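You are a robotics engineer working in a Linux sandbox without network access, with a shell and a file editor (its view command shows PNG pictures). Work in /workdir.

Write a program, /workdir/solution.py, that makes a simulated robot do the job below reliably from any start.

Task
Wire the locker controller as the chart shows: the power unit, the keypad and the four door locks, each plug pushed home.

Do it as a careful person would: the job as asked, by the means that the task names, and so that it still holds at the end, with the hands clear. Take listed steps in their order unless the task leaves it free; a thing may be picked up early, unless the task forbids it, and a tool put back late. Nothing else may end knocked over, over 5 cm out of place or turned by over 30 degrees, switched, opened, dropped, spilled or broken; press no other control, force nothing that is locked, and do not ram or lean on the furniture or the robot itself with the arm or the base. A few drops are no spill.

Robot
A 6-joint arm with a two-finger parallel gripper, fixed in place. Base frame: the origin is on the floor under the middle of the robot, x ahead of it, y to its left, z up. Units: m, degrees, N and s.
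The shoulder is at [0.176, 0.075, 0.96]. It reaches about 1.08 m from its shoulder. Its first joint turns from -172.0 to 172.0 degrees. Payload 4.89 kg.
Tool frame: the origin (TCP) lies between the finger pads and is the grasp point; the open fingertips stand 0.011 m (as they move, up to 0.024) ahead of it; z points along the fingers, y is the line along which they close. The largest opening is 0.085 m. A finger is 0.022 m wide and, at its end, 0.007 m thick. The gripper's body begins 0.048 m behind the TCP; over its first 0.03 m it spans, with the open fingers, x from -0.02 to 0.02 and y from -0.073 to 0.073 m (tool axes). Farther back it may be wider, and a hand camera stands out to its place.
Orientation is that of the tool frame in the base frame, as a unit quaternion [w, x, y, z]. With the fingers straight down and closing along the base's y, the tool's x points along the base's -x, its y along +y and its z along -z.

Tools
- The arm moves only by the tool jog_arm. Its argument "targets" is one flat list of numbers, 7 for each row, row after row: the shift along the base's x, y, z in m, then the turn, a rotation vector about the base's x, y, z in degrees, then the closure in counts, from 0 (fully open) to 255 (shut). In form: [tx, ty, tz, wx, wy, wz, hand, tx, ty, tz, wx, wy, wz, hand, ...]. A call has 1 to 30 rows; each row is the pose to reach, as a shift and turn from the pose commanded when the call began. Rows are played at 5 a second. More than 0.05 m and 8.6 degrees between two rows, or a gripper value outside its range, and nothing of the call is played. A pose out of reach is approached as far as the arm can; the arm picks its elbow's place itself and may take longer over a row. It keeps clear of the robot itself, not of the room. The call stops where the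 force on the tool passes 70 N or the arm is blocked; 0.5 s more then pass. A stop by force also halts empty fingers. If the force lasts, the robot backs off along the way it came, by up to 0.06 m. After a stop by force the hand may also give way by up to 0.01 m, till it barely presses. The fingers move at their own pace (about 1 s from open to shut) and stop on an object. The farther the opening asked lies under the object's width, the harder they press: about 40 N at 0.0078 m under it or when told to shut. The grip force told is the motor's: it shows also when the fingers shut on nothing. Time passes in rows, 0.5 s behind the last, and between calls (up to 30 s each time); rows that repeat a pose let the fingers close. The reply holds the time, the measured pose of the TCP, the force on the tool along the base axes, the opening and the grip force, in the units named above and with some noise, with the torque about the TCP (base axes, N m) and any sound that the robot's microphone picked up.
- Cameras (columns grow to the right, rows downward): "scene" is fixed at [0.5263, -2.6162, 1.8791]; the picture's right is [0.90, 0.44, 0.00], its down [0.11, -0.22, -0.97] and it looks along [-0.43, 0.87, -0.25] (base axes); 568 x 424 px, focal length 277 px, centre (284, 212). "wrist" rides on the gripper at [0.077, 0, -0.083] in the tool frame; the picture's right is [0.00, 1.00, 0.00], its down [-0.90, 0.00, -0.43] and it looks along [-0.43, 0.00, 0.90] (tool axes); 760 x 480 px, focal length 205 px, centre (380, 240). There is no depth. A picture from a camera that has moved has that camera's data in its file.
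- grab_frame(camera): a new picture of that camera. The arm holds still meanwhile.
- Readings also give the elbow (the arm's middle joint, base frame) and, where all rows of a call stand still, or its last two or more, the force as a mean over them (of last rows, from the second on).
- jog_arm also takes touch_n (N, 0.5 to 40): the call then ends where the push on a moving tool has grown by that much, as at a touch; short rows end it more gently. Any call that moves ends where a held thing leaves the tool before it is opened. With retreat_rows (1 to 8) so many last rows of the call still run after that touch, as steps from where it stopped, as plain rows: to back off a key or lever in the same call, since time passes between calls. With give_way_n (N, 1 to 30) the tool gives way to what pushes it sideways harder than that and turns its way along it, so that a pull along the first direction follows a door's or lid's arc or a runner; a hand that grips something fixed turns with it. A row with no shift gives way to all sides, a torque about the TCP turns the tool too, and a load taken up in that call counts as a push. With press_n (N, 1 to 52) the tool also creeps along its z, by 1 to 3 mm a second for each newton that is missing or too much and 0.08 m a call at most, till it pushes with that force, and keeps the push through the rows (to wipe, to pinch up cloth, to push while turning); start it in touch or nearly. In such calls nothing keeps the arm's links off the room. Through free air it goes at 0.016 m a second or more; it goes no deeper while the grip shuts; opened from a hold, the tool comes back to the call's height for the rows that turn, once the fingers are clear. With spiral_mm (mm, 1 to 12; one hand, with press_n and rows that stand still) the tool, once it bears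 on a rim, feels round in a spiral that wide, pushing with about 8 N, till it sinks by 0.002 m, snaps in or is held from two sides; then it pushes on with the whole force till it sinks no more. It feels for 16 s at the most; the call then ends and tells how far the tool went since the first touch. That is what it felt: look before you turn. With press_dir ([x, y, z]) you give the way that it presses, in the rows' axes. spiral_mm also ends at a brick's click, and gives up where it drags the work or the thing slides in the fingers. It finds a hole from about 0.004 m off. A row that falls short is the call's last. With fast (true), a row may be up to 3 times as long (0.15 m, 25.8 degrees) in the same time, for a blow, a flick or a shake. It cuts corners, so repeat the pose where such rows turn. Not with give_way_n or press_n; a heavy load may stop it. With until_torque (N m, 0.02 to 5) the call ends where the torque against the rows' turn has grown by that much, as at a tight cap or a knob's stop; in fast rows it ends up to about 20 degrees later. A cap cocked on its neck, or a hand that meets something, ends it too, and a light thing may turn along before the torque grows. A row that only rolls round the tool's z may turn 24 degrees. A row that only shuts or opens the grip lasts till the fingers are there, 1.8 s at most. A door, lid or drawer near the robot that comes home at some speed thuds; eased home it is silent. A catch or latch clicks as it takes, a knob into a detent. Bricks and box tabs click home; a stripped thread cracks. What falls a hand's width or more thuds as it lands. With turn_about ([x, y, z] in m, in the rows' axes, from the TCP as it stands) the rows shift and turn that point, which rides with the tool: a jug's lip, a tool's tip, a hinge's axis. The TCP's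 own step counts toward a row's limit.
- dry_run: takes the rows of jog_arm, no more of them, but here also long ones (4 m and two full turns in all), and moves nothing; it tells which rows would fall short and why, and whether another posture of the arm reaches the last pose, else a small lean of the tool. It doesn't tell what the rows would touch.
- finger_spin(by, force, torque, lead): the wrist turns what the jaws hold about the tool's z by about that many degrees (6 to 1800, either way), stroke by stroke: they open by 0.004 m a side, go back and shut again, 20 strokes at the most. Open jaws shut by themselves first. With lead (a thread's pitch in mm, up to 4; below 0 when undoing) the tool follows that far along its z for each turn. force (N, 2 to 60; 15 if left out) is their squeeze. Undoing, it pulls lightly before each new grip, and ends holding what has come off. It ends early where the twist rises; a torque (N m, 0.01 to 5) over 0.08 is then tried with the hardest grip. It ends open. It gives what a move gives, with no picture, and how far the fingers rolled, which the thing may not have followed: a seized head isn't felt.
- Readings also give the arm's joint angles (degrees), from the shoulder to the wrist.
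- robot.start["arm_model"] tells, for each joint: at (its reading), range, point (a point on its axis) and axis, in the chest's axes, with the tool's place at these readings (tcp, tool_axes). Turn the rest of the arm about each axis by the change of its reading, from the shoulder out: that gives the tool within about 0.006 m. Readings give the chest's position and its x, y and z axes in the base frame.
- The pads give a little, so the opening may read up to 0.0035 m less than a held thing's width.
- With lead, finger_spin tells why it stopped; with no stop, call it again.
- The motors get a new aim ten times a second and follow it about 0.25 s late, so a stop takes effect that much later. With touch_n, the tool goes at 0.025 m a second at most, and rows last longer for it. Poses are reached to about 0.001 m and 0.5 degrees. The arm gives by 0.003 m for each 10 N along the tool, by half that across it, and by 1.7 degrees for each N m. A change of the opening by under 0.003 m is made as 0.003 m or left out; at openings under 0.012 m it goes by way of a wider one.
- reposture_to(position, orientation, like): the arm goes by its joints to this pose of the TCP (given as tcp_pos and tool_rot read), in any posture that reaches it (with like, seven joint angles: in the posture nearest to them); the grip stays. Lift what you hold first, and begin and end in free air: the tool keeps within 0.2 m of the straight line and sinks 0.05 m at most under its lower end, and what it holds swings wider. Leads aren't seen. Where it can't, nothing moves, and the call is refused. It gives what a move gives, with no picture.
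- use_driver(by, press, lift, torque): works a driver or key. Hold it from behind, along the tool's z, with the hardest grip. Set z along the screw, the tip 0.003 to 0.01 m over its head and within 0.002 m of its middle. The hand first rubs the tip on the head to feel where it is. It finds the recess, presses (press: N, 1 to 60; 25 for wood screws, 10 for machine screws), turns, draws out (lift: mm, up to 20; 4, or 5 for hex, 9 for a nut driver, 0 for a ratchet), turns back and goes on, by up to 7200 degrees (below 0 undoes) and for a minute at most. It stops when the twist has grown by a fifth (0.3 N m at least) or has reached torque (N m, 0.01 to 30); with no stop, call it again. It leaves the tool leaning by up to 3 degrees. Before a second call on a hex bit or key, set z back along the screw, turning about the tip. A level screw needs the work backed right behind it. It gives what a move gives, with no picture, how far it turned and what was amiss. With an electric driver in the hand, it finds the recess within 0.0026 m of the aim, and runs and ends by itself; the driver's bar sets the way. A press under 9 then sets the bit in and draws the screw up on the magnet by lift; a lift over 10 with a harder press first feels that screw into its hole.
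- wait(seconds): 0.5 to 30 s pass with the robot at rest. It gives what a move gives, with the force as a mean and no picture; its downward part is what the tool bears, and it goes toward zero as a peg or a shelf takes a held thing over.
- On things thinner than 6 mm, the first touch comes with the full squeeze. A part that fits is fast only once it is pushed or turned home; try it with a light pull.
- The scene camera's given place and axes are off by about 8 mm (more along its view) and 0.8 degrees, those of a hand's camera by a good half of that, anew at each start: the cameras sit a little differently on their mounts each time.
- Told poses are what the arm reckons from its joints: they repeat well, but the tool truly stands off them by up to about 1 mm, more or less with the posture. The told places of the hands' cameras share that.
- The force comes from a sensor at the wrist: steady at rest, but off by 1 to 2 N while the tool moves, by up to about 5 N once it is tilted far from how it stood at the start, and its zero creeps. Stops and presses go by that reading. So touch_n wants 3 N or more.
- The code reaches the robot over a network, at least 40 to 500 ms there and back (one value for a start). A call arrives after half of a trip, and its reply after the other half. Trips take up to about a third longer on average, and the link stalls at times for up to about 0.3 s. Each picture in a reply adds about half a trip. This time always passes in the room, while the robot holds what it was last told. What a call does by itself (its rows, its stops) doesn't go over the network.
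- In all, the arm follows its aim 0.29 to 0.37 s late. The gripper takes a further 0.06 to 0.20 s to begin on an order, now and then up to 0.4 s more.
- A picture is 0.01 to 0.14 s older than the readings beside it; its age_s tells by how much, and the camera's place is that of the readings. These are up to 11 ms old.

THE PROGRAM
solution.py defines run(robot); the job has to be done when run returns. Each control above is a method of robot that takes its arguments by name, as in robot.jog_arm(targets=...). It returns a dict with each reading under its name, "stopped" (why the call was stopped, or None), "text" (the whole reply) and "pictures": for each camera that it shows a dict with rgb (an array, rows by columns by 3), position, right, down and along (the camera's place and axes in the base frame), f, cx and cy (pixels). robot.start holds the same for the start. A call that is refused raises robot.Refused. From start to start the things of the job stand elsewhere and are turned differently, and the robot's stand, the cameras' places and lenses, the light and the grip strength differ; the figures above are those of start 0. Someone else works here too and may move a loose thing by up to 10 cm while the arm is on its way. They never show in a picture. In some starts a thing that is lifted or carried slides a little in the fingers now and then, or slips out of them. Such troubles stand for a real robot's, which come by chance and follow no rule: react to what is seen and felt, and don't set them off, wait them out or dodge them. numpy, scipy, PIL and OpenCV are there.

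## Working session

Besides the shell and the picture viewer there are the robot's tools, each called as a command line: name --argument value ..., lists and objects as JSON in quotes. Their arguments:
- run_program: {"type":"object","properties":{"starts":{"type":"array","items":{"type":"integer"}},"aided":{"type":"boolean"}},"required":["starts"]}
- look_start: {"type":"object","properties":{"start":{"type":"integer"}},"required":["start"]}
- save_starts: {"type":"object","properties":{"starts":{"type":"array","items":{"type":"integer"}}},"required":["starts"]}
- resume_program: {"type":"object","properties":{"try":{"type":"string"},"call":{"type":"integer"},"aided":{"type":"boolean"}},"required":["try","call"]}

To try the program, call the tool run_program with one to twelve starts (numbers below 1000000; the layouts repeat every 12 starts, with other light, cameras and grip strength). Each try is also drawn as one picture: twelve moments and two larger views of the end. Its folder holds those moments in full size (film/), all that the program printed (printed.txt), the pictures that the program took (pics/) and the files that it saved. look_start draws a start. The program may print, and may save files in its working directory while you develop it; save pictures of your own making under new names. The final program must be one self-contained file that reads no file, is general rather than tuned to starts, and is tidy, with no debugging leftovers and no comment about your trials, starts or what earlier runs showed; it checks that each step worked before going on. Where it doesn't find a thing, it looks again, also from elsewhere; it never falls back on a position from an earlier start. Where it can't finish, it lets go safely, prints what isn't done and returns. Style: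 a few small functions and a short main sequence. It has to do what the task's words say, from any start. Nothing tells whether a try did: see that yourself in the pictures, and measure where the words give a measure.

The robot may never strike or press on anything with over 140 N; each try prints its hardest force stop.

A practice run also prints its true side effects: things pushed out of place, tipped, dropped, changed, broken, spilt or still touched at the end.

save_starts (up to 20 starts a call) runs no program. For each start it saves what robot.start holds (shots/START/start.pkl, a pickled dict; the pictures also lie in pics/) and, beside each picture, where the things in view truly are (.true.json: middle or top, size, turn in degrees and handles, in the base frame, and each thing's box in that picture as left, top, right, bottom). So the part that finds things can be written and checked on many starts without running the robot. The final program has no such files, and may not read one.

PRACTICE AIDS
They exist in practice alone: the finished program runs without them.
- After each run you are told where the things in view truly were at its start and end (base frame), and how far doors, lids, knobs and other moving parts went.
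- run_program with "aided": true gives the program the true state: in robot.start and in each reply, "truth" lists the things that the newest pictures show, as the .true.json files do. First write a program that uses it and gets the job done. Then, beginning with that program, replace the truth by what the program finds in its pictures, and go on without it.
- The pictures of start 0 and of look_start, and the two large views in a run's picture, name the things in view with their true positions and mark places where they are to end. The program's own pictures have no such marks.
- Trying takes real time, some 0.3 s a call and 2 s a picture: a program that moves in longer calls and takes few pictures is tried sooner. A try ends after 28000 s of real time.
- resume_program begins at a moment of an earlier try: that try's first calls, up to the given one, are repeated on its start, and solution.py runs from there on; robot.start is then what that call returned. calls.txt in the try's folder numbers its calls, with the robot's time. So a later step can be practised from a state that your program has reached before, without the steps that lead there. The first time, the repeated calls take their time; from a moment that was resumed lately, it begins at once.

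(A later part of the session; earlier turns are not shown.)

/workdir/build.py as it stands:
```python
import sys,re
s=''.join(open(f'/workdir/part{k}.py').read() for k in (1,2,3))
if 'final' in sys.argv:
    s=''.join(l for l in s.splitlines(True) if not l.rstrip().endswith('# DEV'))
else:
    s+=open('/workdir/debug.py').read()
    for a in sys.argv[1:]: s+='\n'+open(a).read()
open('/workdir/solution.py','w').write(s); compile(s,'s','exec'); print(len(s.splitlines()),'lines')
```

View /workdir/pics/v.png

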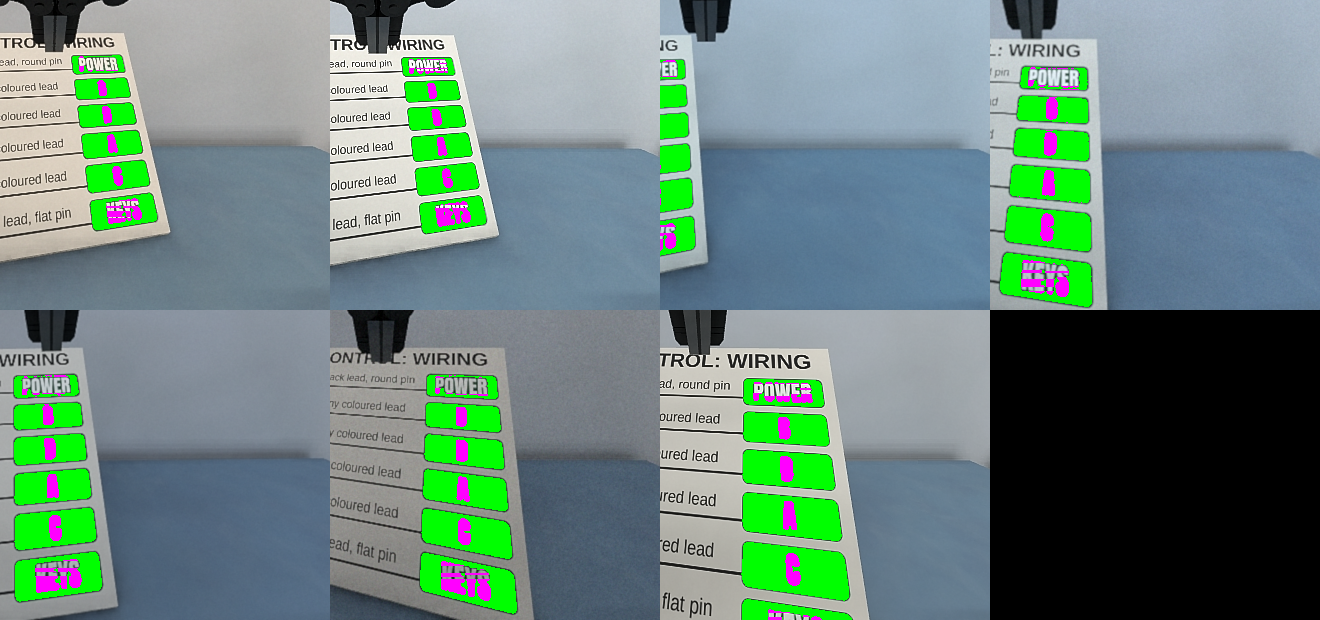

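```bash
cd /workdir && wc -l part1.py part2.py part3.py debug.py build.py && cat part1.py
```

```text
  223 part1.py
  226 part2.py
  468 part3.py
   39 debug.py
    8 build.py
  964 total
"""Wires the locker controller as its chart shows.

Work is done in the bench frame: the origin is on the bench top under the middle of the
controller's front, x points into the sockets, y to the left, z up. Poses are 4x4 matrices.
A plug's frame sits in the middle of its body, with x toward its pin.
"""
import functools
import itertools
from collections import Counter, namedtuple

import cv2
import numpy as np
from numpy.linalg import inv, norm
from scipy import ndimage
from scipy.optimize import least_squares, linear_sum_assignment
from scipy.spatial.transform import Rotation

# The equipment, in m. Socket offsets only centre the search for each socket.
SOCKETS = {
    "power unit": (0.39, "round"), "lock 1": (0.275, "square"), "lock 2": (0.185, "square"),
    "POWER": (0.10, "round"), "A": (0.06, "square"), "B": (0.02, "square"),
    "C": (-0.02, "square"), "D": (-0.06, "square"), "KEYS": (-0.10, "flat"),
    "lock 3": (-0.185, "square"), "lock 4": (-0.275, "square"), "keypad": (-0.39, "flat"),
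}
MOUTH = {"round": (0.0062, 0.0062), "square": (0.0128, 0.0092), "flat": (0.0132, 0.0057)}
SOCKET_HEIGHT, DEVICE_HEIGHT = 0.032, 0.050
LID = (0.076, 0.246)


# ---------------------------------------------------------------- geometry

def pose(position=(0, 0, 0), yaw=0.0, pitch=0.0, roll=0.0):
    matrix = np.eye(4)
    matrix[:3, :3] = Rotation.from_euler("ZYX", [yaw, pitch, roll], degrees=True).as_matrix()
    matrix[:3, 3] = position
    return matrix


def hand(position, yaw=0.0, lean=0.0):
    """Fingers down and leaning forward along yaw, with the camera behind them."""
    return pose(position, yaw, 180 - lean)


def twist(vector):
    """The pose of a shift (m) followed by a rotation vector (rad)."""
    matrix = pose(vector[:3])
    matrix[:3, :3] = Rotation.from_rotvec(vector[3:6]).as_matrix()
    return matrix


def turned(matrix, point, yaw):
    """A pose, turned about the vertical through a point."""
    return pose(point, yaw) @ pose(-point) @ matrix


def heading(vector):
    return np.degrees(np.arctan2(vector[1], vector[0]))


def apply(matrix, points):
    return np.asarray(points) @ matrix[:3, :3].T + matrix[:3, 3]


class View(namedtuple("View", "rgb camera f centre shares", defaults=[None])):
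    """A picture with its camera's pose and, once tinted, each pixel's share of each lead's colour."""

    def moved(self, before=np.eye(4), after=np.eye(4)):
        return self._replace(camera=before @ self.camera @ after)

    def project(self, points):
        local = (points - self.camera[:3, 3]) @ self.camera[:3, :3]
        return self.centre + self.f * local[..., :2] / np.maximum(local[..., 2:], 1e-6)

    def rays(self, pixels):
        local = np.insert((pixels - self.centre) / self.f, 2, 1.0, axis=-1)
        return local / norm(local, axis=-1, keepdims=True) @ self.camera[:3, :3].T

    def sample(self, points, image=None):
        """What the picture shows at a grid of points."""
        pixels = self.project(points).clip(-9, 9999).astype(np.float32)
        image = self.rgb if image is None else image
        return cv2.remap(image.astype(np.float32), pixels[..., 0], pixels[..., 1], cv2.INTER_LINEAR)


def grid(xs, ys, zs):
    """Points of a plane: one of the three arguments is a number."""
    return np.stack(np.meshgrid(xs, ys, zs, indexing="ij"), -1).squeeze()


def view_of(picture):
    camera = pose(picture["position"])
    camera[:3, :3] = Rotation.from_matrix(np.c_[picture["right"], picture["down"], picture["along"]]).as_matrix()
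    return View(picture["rgb"], camera, picture["f"], np.array([picture["cx"], picture["cy"]]) - 0.5)


# ---------------------------------------------------------------- devices and chart

def green_mask(rgb):
    red, green, blue = np.moveaxis(cv2.GaussianBlur(rgb.astype(np.float32), (0, 0), 0.8) + 4, -1, 0)
    return ((green ** 2 > 1.7 * red * blue) & (green > 1.15 * red)).astype(np.uint8)


def find_controller(view):
    """The bench frame as the controller's green lid gives it, or None. The lid's size tells its depth."""
    step, eye = 0.002, view.camera[:3, 3]
    points = grid(np.arange(-0.6, 1.3, step), np.arange(-1.3, 1.3, step), 0.8)
    mask = cv2.morphologyEx(green_mask(view.sample(points)), cv2.MORPH_CLOSE, np.ones((5, 5)))
    found = []
    for contour in cv2.findContours(mask, cv2.RETR_EXTERNAL, cv2.CHAIN_APPROX_NONE)[0]:
        corners = points[0, 0] + step * np.c_[cv2.boxPoints(cv2.minAreaRect(contour))[:, ::-1], np.zeros(4)]
        short, long = sorted(np.diff(corners[:3], axis=0), key=norm)
        scale = LID[1] / max(norm(long), step)
        misfit = abs(scale * norm(short) - LID[0])
        if 0.8 < scale < 1.25 and misfit < 0.015:
            middle = eye + scale * (corners.mean(0) - eye)
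            inward = short / norm(short) * np.sign(short @ middle)
            front = middle - inward * (LID[0] / 2 + 0.003) - (0, 0, DEVICE_HEIGHT)
            found.append((misfit, pose(front, heading(inward))))
    return min(found, key=lambda item: item[0])[1] if found else None


def socket_template(kind, dark_face, step):
    y, z = np.meshgrid(np.arange(-0.011, 0.0111, step), np.arange(-0.008, 0.0081, step), indexing="ij")
    width, height = MOUTH[kind]
    outside = np.hypot(y, z) - width / 2 if kind == "round" else np.maximum(abs(y) - width / 2, abs(z) - height / 2)
    shade = np.where(outside < 0, 0.0, np.where(outside < 0.001, 1.0, 0.07 if dark_face else 0.85))
    return ndimage.gaussian_filter(shade, 0.0005 / step).astype(np.float32)


def spot_socket(view, name, guess, reach):
    """The pixel of a socket's middle, looked for within reach of guess, or None."""
    step = 0.00025
    ray = guess - view.camera[:3, 3]
    pixel = view.project(guess)
    if norm(ray) > 0.27 or ray[0] < 0.5 * norm(ray) or not (
            40 < pixel[0] < 720 and 25 < pixel[1] < 232 + 0.3 * max(abs(pixel[0] - 380) - 50, 0)):
        return None
    kind = SOCKETS[name][1]
    template = socket_template(kind, name.isupper() or name == "keypad", step)
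    ys, zs = (guess[k] + np.arange(-reach - half, reach + half, step) for k, half in ((1, 0.011), (2, 0.008)))
    face = cv2.GaussianBlur(view.sample(grid(guess[0], ys, zs)).mean(-1), (0, 0), 1.0)
    score = cv2.matchTemplate(face, template, cv2.TM_CCOEFF_NORMED)
    peak = np.unravel_index(score.argmax(), score.shape)
    if score[peak] < 0.6 or min(peak) < 2 or min(np.subtract(score.shape, peak)) < 3:
        return None
    row, column = np.add(ndimage.center_of_mass(np.maximum(score - 0.85 * score[peak], 0)),
                         np.subtract(template.shape, 1) / 2)
    return view.project(np.array([guess[0], ys[0] + row * step, zs[0] + column * step]))


def adjust(views, sockets, mount, reach):
    """Refines the sockets' places together with the way the camera sits on its mount."""
    sightings = []
    for index, view in enumerate(views):
        for number, name in enumerate(SOCKETS):
            pixel = spot_socket(view.moved(after=twist(mount)), name, sockets[number], reach)
            if pixel is not None:
                sightings.append((index, number, *pixel))
    sightings = np.array(sightings).reshape(-1, 4)
    which_view, which_socket = sightings[:, :2].astype(int).T

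    def errors(unknowns):
        places = unknowns[6:].reshape(-1, 3)
        pixels = np.array([view.moved(after=twist(unknowns[:6])).project(places) for view in views])
        return np.r_[(pixels[which_view, which_socket] - sightings[:, 2:]).ravel(),
                     20 * unknowns[:6], 2 * (places - sockets).ravel()]

    fit = least_squares(errors, np.r_[mount, sockets.ravel()], loss="soft_l1", f_scale=0.3, x_scale=0.001)
    misses = norm(fit.fun[:2 * len(sightings)].reshape(-1, 2), axis=1)
    support = np.bincount(which_socket[misses < 1.0], minlength=len(SOCKETS))
    return fit.x[6:].reshape(-1, 3), fit.x[:6], support


def row_frame(sockets):
    """The bench frame that a row of sockets gives."""
    slope, offset = np.polyfit(sockets[:, 1], sockets[:, 0], 1)
    middle = sockets[[name.isupper() for name in SOCKETS]].mean(0)
    return pose([offset + slope * middle[1], middle[1], sockets[:, 2].mean() - SOCKET_HEIGHT],
                -np.degrees(np.arctan(slope)))


GLYPHS = {"A": ".###. .###. ##.## ##.## ##### ##### ##.##", "B": "####. ##.## ##.## ####. ##.## ##.## #####",
          "C": ".###. ##.## ##.## ##... ##.## ##.## .###.", "D": "####. ##.## ##.## ##.## ##.## ##.## ####."}


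def letter_on(view, hull):
    """The white letter on one of the chart's green tags, upright and scaled to 10 x 14."""
    corners = cv2.approxPolyN(hull, 4).reshape(4, 2).astype(np.float32)
    offsets = corners - corners.mean(0)
    corners = corners[np.argsort(np.arctan2(offsets[:, 1], offsets[:, 0]))]
    warp = cv2.getPerspectiveTransform(corners, np.float32([[240, 90], [0, 90], [0, 0], [240, 0]]))
    tag = cv2.warpPerspective(view.rgb[..., 0].astype(np.float32), warp, (240, 90), flags=cv2.INTER_CUBIC)[7:-7, 70:-70]
    rows, columns = np.nonzero(tag > (np.median(tag) + np.percentile(tag, 97)) / 2)
    letter = tag[rows.min():rows.max() + 1, columns.min():columns.max() + 1]
    return cv2.resize(letter, (10, 14), interpolation=cv2.INTER_AREA)


def letter_tags(view):
    """The outlines of the chart's green tags that bear a single letter, from top to bottom."""
    green = green_mask(view.rgb)
    whole = cv2.morphologyEx(green, cv2.MORPH_CLOSE, np.ones((1, 25)))
    tags = []
    for contour in cv2.findContours(whole, cv2.RETR_EXTERNAL, cv2.CHAIN_APPROX_NONE)[0]:
        hull = cv2.convexHull(contour)
        left, top, width, height = cv2.boundingRect(hull)
        band = green[top + height // 3:top + 2 * height // 3, left:left + width]
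        if 500 < cv2.contourArea(hull) < 12000 and 2 < width / height < 4.5 and 0.6 < band.min(0).mean() < 0.93:
            tags.append((top + height / 2, hull))
    return [hull for _, hull in sorted(tags, key=lambda tag: -tag[0])]


def read_chart(view):
    """The letters beside LOCK 1 to LOCK 4, or None."""
    tags = letter_tags(view)
    if len(tags) != 4:
        return None
    glyphs = [np.kron([[c == "#" for c in row] for row in rows.split()], np.ones((2, 2))) for rows in GLYPHS.values()]
    glyphs = np.array([ndimage.gaussian_filter(glyph, 1.0, mode="constant").ravel() for glyph in glyphs])
    letters = np.array([letter_on(view, tag).ravel() for tag in tags])
    likeness = np.corrcoef(letters - letters.mean(0), glyphs - glyphs.mean(0))[:4, 4:]
    rows, columns = linear_sum_assignment(-likeness)
    log("likeness", likeness[rows, columns].round(2), np.sort(likeness, 1)[:, -2].round(2))  # DEV
    return [list(GLYPHS)[k] for k in columns] if likeness[rows, columns].min() > 0.2 else None
```

```bash
cd /workdir && cat part2.py
```

```text
# ---------------------------------------------------------------- plugs

# Each lead's look against the bench top: log red/green, log blue/green, half the log brightness.
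TINTS = {"black": (0.15, -0.08, -0.44), "white": (0.16, -0.16, 0.22), "red": (1.08, -0.21, -0.16),
         "yellow": (0.36, -1.27, -0.02), "green": (-0.51, -0.54, -0.18), "blue": (-0.21, 0.40, -0.09)}
COLOURED = ("red", "yellow", "green", "blue")
PINS = {"round": (0.009, 0.005, 0.005), "square": (0.012, 0.0113, 0.0078), "flat": (0.008, 0.011, 0.0045)}
BODY = np.array([0.028, 0.016, 0.015])
TAIL = -0.026

Plug = namedtuple("Plug", "colour pose score")


def pin_of(colour):
    return PINS[{"black": "round", "white": "flat"}.get(colour, "square")]


def box(size, middle=(0, 0, 0)):
    return np.array(list(itertools.product((-0.5, 0.5), repeat=3))) * size + middle


def ring(x, radius):
    return [(x, radius * np.cos(angle), radius * np.sin(angle)) for angle in np.arange(8) * np.pi / 4]


RELIEF = ring(-BODY[0] / 2, 0.005) + ring(TAIL, 0.0023)
STUB = ring(TAIL, 0.0023) + ring(TAIL - 0.012, 0.0023)


def tinted(view):
    """The view with its colour shares, judged against the bench top around each pixel."""
    logs = np.log(cv2.GaussianBlur(view.rgb.astype(np.float32), (0, 0), 0.6) + 8)
    tints = logs @ np.float32([[1, 0, 1 / 6], [-1, -1, 1 / 6], [0, 1, 1 / 6]])
    coarse = cv2.resize(tints, None, fx=0.125, fy=0.125, interpolation=cv2.INTER_AREA)
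    rays = view.rays(grid(np.arange(4, tints.shape[0], 8), np.arange(4, tints.shape[1], 8), 0)[..., 1::-1])
    hits = view.camera[:3, 3] + rays * view.camera[2, 3] / np.maximum(-rays[..., 2:], 1e-6)
    bench = (hits[..., 0] > -0.29) & (hits[..., 0] < -0.01) & (abs(hits[..., 1]) < 0.6)
    bench[30:] = False
    usual = np.median(coarse[bench] if bench.any() else coarse.reshape(-1, 3), axis=0)
    bare = (bench & (norm(coarse - usual, axis=-1) < 0.12)).astype(np.float32)[..., None]
    local = (ndimage.gaussian_filter(coarse * bare, (5, 5, 0)) + 0.02 * usual) / (
        ndimage.gaussian_filter(bare, (5, 5, 0)) + 0.02)
    tints -= cv2.resize(local, tints.shape[1::-1])
    return view._replace(shares={colour: share(tints, colour) for colour in TINTS})


def share(tints, colour):
    """How much of a pixel has this colour, from 0 to 1."""
    axis = np.float32(TINTS[colour])
    along = tints @ axis / (axis @ axis)
    across = norm(tints - along[..., None] * axis, axis=-1) / norm(axis)
    return np.clip((along - 0.3) / 0.4, 0, 1) * np.clip(3.5 - 5 * across / np.maximum(along, 0.8), 0, 1)


def foreign(view, colour, among=TINTS):
    """How much of each pixel belongs to other leads."""
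    return np.minimum(sum(view.shares[other] for other in among if other != colour), 1)


def cover(view, points, pixels, rim=0.0):
    """How much of each pixel a convex body covers, from 0 to 1. rim rounds it out, in m."""
    corners = view.project(points)
    corners = corners[cv2.convexHull(corners.astype(np.float32), returnPoints=False).ravel()]
    edges = np.roll(corners, -1, axis=0) - corners
    normals = edges[:, ::-1] * (1, -1) / (norm(edges, axis=1, keepdims=True) + 1e-9)
    outside = (np.tensordot(normals, pixels, (1, 2)) - (corners * normals).sum(1)[:, None, None]).max(0)
    scale = view.f / max((points[0] - view.camera[:3, 3]) @ view.camera[:3, 2], 0.01)
    return 0.5 - 0.5 * np.tanh((outside - rim * scale) / 0.6)


def drawing(view, colour, plug_pose, pixels):
    """One layer for each part of a plug that has a shade of its own."""
    def part(points, rim=0.0):
        return cover(view, apply(plug_pose, points), pixels, rim)

    length, width, height = pin_of(colour)
    toward = np.sign(apply(inv(plug_pose), view.camera[:3, 3])[0])
    pin = [part(box((length, width, height), ((BODY[0] + length) / 2, 0, 0))),
           part(box((length - 0.001, width, 0), ((BODY[0] + length - 0.001) / 2, 0, height / 2)))]
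    body = [part(box(BODY - 0.002), 0.0008), part(box((0, 0.015, 0.014), (toward * 0.0137, 0, 0))),
            part(box((0.0262, 0.0147, 0), (0, 0, 0.007)))]
    relief = [part(RELIEF)]
    near, far = (pin, relief) if toward > 0 else (relief, pin)
    return np.dstack([layer * (1 - body[0]) for layer in far] + [layer * (1 - near[0]) for layer in body] + near)


def detail(image, blur):
    """The image without its grain and its soft shadows."""
    image = image.astype(np.float64)
    return cv2.GaussianBlur(image, (0, 0), blur) - cv2.GaussianBlur(image, (0, 0), 2 * blur + 1.2)


def patch(view, colour, plug_pose, blur, half_width, pin=True):
    """The pixels round a plug, which of them count, and their detail."""
    ahead = pin_of(colour)[0] if pin else -0.011
    region = apply(plug_pose, box((0.044 + ahead, 2 * half_width, 0.019), (ahead / 2, 0, 0)))
    corners, size = view.project(region), view.rgb.shape[1::-1]
    left, top = np.clip(corners.min(0) - 4, 0, np.subtract(size, 9)).astype(int)
    right, bottom = np.clip(corners.max(0) + 5, (left + 9, top + 9), size).astype(int)
    pixels = np.dstack(np.meshgrid(np.arange(left, right), np.arange(top, bottom))).astype(float)
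    cord = cover(view, apply(plug_pose, ring(TAIL + 0.002, 0.004) + ring(TAIL - 0.02, 0.009)), pixels)
    metal = cover(view, apply(plug_pose, box((0.016, 0.014, 0.01), (0.021, 0, 0))), pixels)
    others = foreign(view, colour, COLOURED)[top:bottom, left:right]
    others += (colour != "white") * view.shares["white"][top:bottom, left:right] * (1 - metal)
    keep = (cover(view, region, pixels) > 0.5) & (cord < 0.5) & ~ndimage.binary_dilation(others > 0.5, iterations=3)
    return pixels, keep, detail(view.rgb[top:bottom, left:right], blur)[keep]


def fit_plug(views, colour, guess, spread, blurs=(0.8,), half_width=0.012, pin=True):
    """Fits a plug's drawing to pictures. spread: how far off the guess may be (x, y, z, roll, pitch, yaw)."""
    spread = np.array(spread)
    free, change = np.flatnonzero(spread), np.zeros(6)

    def misfits(values):
        change[free] = values
        errors = []
        for view, (pixels, keep, seen) in zip(views, patches):
            drawn = detail(drawing(view, colour, guess @ twist(change), pixels), blur)[keep]
            shades = np.linalg.solve(drawn.T @ drawn + 0.01 * np.eye(6), drawn.T @ seen)
            errors.append((drawn @ shades - seen).ravel() / (seen.std() + 1e-6))
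        return np.concatenate(errors + [1.5 * values / spread[free]])

    for blur in blurs:
        patches = [patch(view, colour, guess @ twist(change), blur, half_width, pin) for view in views]
        if min(len(seen) for _, _, seen in patches) < 60:
            return Plug(colour, guess, 0.0)
        fit = least_squares(misfits, change[free], x_scale=spread[free], loss="soft_l1", max_nfev=10, ftol=1e-3)
        errors = misfits(fit.x)[:-len(free)]
    return Plug(colour, guess @ twist(change), 1 - np.mean(errors ** 2))


def filled(view, colour, plug_pose):
    """How much of a plug's top shows its colour, from 0 to 1."""
    top = grid(np.arange(-0.011, 0.0111, 0.002), np.arange(-0.006, 0.0061, 0.002), 0.006)
    return view.sample(apply(plug_pose, top), view.shares[colour]).mean()


def outline_matches(view, colour, spot):
    """For each turn, the flat-lying plug near spot that best fills its colour's patch. Other leads may hide parts."""
    middle = np.array([*spot, BODY[2] / 2])
    scale = view.f / ((middle - view.camera[:3, 3]) @ view.camera[:3, 2])
    half, slack = int(0.048 * scale), int(0.018 * scale)
    span = np.arange(-half - slack, half + slack + 1)
    pixels = (view.project(middle) + np.dstack(np.meshgrid(span, span))).astype(np.float32)
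    own, hidden = (cv2.remap(image, pixels, None, cv2.INTER_LINEAR)
                   for image in (view.shares[colour], foreign(view, colour)))
    for yaw in range(0, 360, 8):
        parts = [cover(view, apply(pose(middle, yaw), points), pixels[slack:-slack, slack:-slack])
                 for points in (box(BODY), RELIEF, STUB)]
        inside = np.max(parts, axis=0).astype(np.float32)
        rim = cv2.dilate(inside, None, iterations=max(round(0.004 * scale), 2)) - cv2.dilate(inside, None)
        scores = (cv2.matchTemplate(own - 0.6 * (1 - own) * (1 - hidden), inside / inside.sum(), cv2.TM_CCORR)
                  - cv2.matchTemplate(own, rim / rim.sum(), cv2.TM_CCORR))
        _, score, _, peak = cv2.minMaxLoc(scores)
        ray = view.rays(view.project(middle) + peak - slack)
        yield Plug(colour, pose(view.camera[:3, 3] + ray * (middle[2] - view.camera[2, 3]) / ray[2], yaw), score)


def lying_plug(view, colour, spot):
    """The plug of this colour that lies on the bench at about this spot."""
    matches = sorted(outline_matches(view, colour, spot), key=lambda match: -match.score)
    reverse = next(match for match in matches if match.pose[:3, 0] @ matches[0].pose[:3, 0] < -0.8)
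    plugs = []
    for match in (matches[0], reverse):
        plug = fit_plug([view], colour, match.pose, (0.004, 0.002, 0, 0, 0, 0.1), (1.6, 0.8))
        plugs.append(plug._replace(score=match.score * (0.5 + plug.score)))
    return max(plugs, key=lambda plug: plug.score)


def in_sight(view, points):
    """Whether points show in the picture, clear of the fingers."""
    column, row = np.moveaxis(view.project(points), -1, 0)
    return (column > 12) & (column < 748) & (row > 10) & (row < 236 + 0.4 * np.maximum(abs(column - 380) - 50, 0))


def find_plugs(view, colour, middle, radius):
    """The loose plugs of one colour within radius of middle."""
    step = 0.002
    span = np.arange(-radius, radius, step)
    points = grid(middle[0] + span, middle[1] + span, 0.010)
    seen = view.sample(points, view.shares[colour]) * (in_sight(view, points) & (abs(points[..., 0] + 0.148) < 0.14))
    blobs = ndimage.gaussian_filter(seen, 0.005 / step) - ndimage.gaussian_filter(seen, 0.018 / step)
    peaks = np.argwhere((blobs == ndimage.maximum_filter(blobs, 11)) & (blobs > 0.26))
    peaks = sorted(peaks, key=lambda peak: -blobs[tuple(peak)])[:4]
    plugs = [lying_plug(view, colour, points[tuple(peak)][:2]) for peak in peaks]
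    return [plug for plug in plugs if plug.score > 0.26 and plug.pose[0, 3] + 0.018 * abs(plug.pose[0, 0]) < 0]


def resting(plug):
    """The plug set flat on the bench, or on one edge of its body, unless it clearly lies higher."""
    pitch = -np.degrees(np.arcsin(plug.pose[2, 0]))
    if plug.pose[2, 3] > BODY[2] / 2 + 0.0025:
        return plug
    pitch = 0 if -4 < pitch < 1.5 else pitch
    height = BODY[2] / 2 + BODY[0] / 2 * abs(np.sin(np.radians(pitch)))
    return plug._replace(pose=pose((*plug.pose[:2, 3], height), heading(plug.pose[:, 0]), pitch))


def covered(view, plug):
    """Whether another lead lies over the plug's body or pin."""
    pin = apply(plug.pose, grid(np.arange(0.014, 0.025, 0.002), np.arange(-0.004, 0.0041, 0.002), 0.005))
    over_pin = view.sample(pin, foreign(view, plug.colour, COLOURED)).mean()
    return over_pin > 0.2 or filled(view, plug.colour, plug.pose) < 0.8


def room_on_bench(view, colour, middle):
    """Points on the open bench round middle, and how far each is from other leads."""
    step = 0.002
    points = grid(np.arange(-0.26, -0.06, step), middle[1] + np.arange(-0.2, 0.2, step), 0.003)
    busy = (view.sample(points, foreign(view, colour)) > 0.5) | ~in_sight(view, points)
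    return points.reshape(-1, 3), step * ndimage.distance_transform_edt(np.pad(~busy, 1))[1:-1, 1:-1].ravel()


def free_cord(view, colour, place):
    """A pose along the lead's cord, a little way from place and with room for the fingers, or None."""
    points, room = room_on_bench(view, colour, place)
    on_cord = view.sample(points.reshape(100, -1, 3), view.shares[colour]).ravel() > 0.7
    away = norm(points - place, axis=1)
    merit = np.where(on_cord & (away > 0.045) & (room > 0.008), np.minimum(room, 0.024) - 0.1 * abs(away - 0.07), -1)
    stretch = points[on_cord & (norm(points - points[merit.argmax()], axis=1) < 0.012)]
    if merit.max() == -1 or len(stretch) < 8:
        return None
    along = np.linalg.svd(stretch - stretch.mean(0))[2][0]
    return pose(stretch.mean(0), heading(along * np.sign(along[0])))
```

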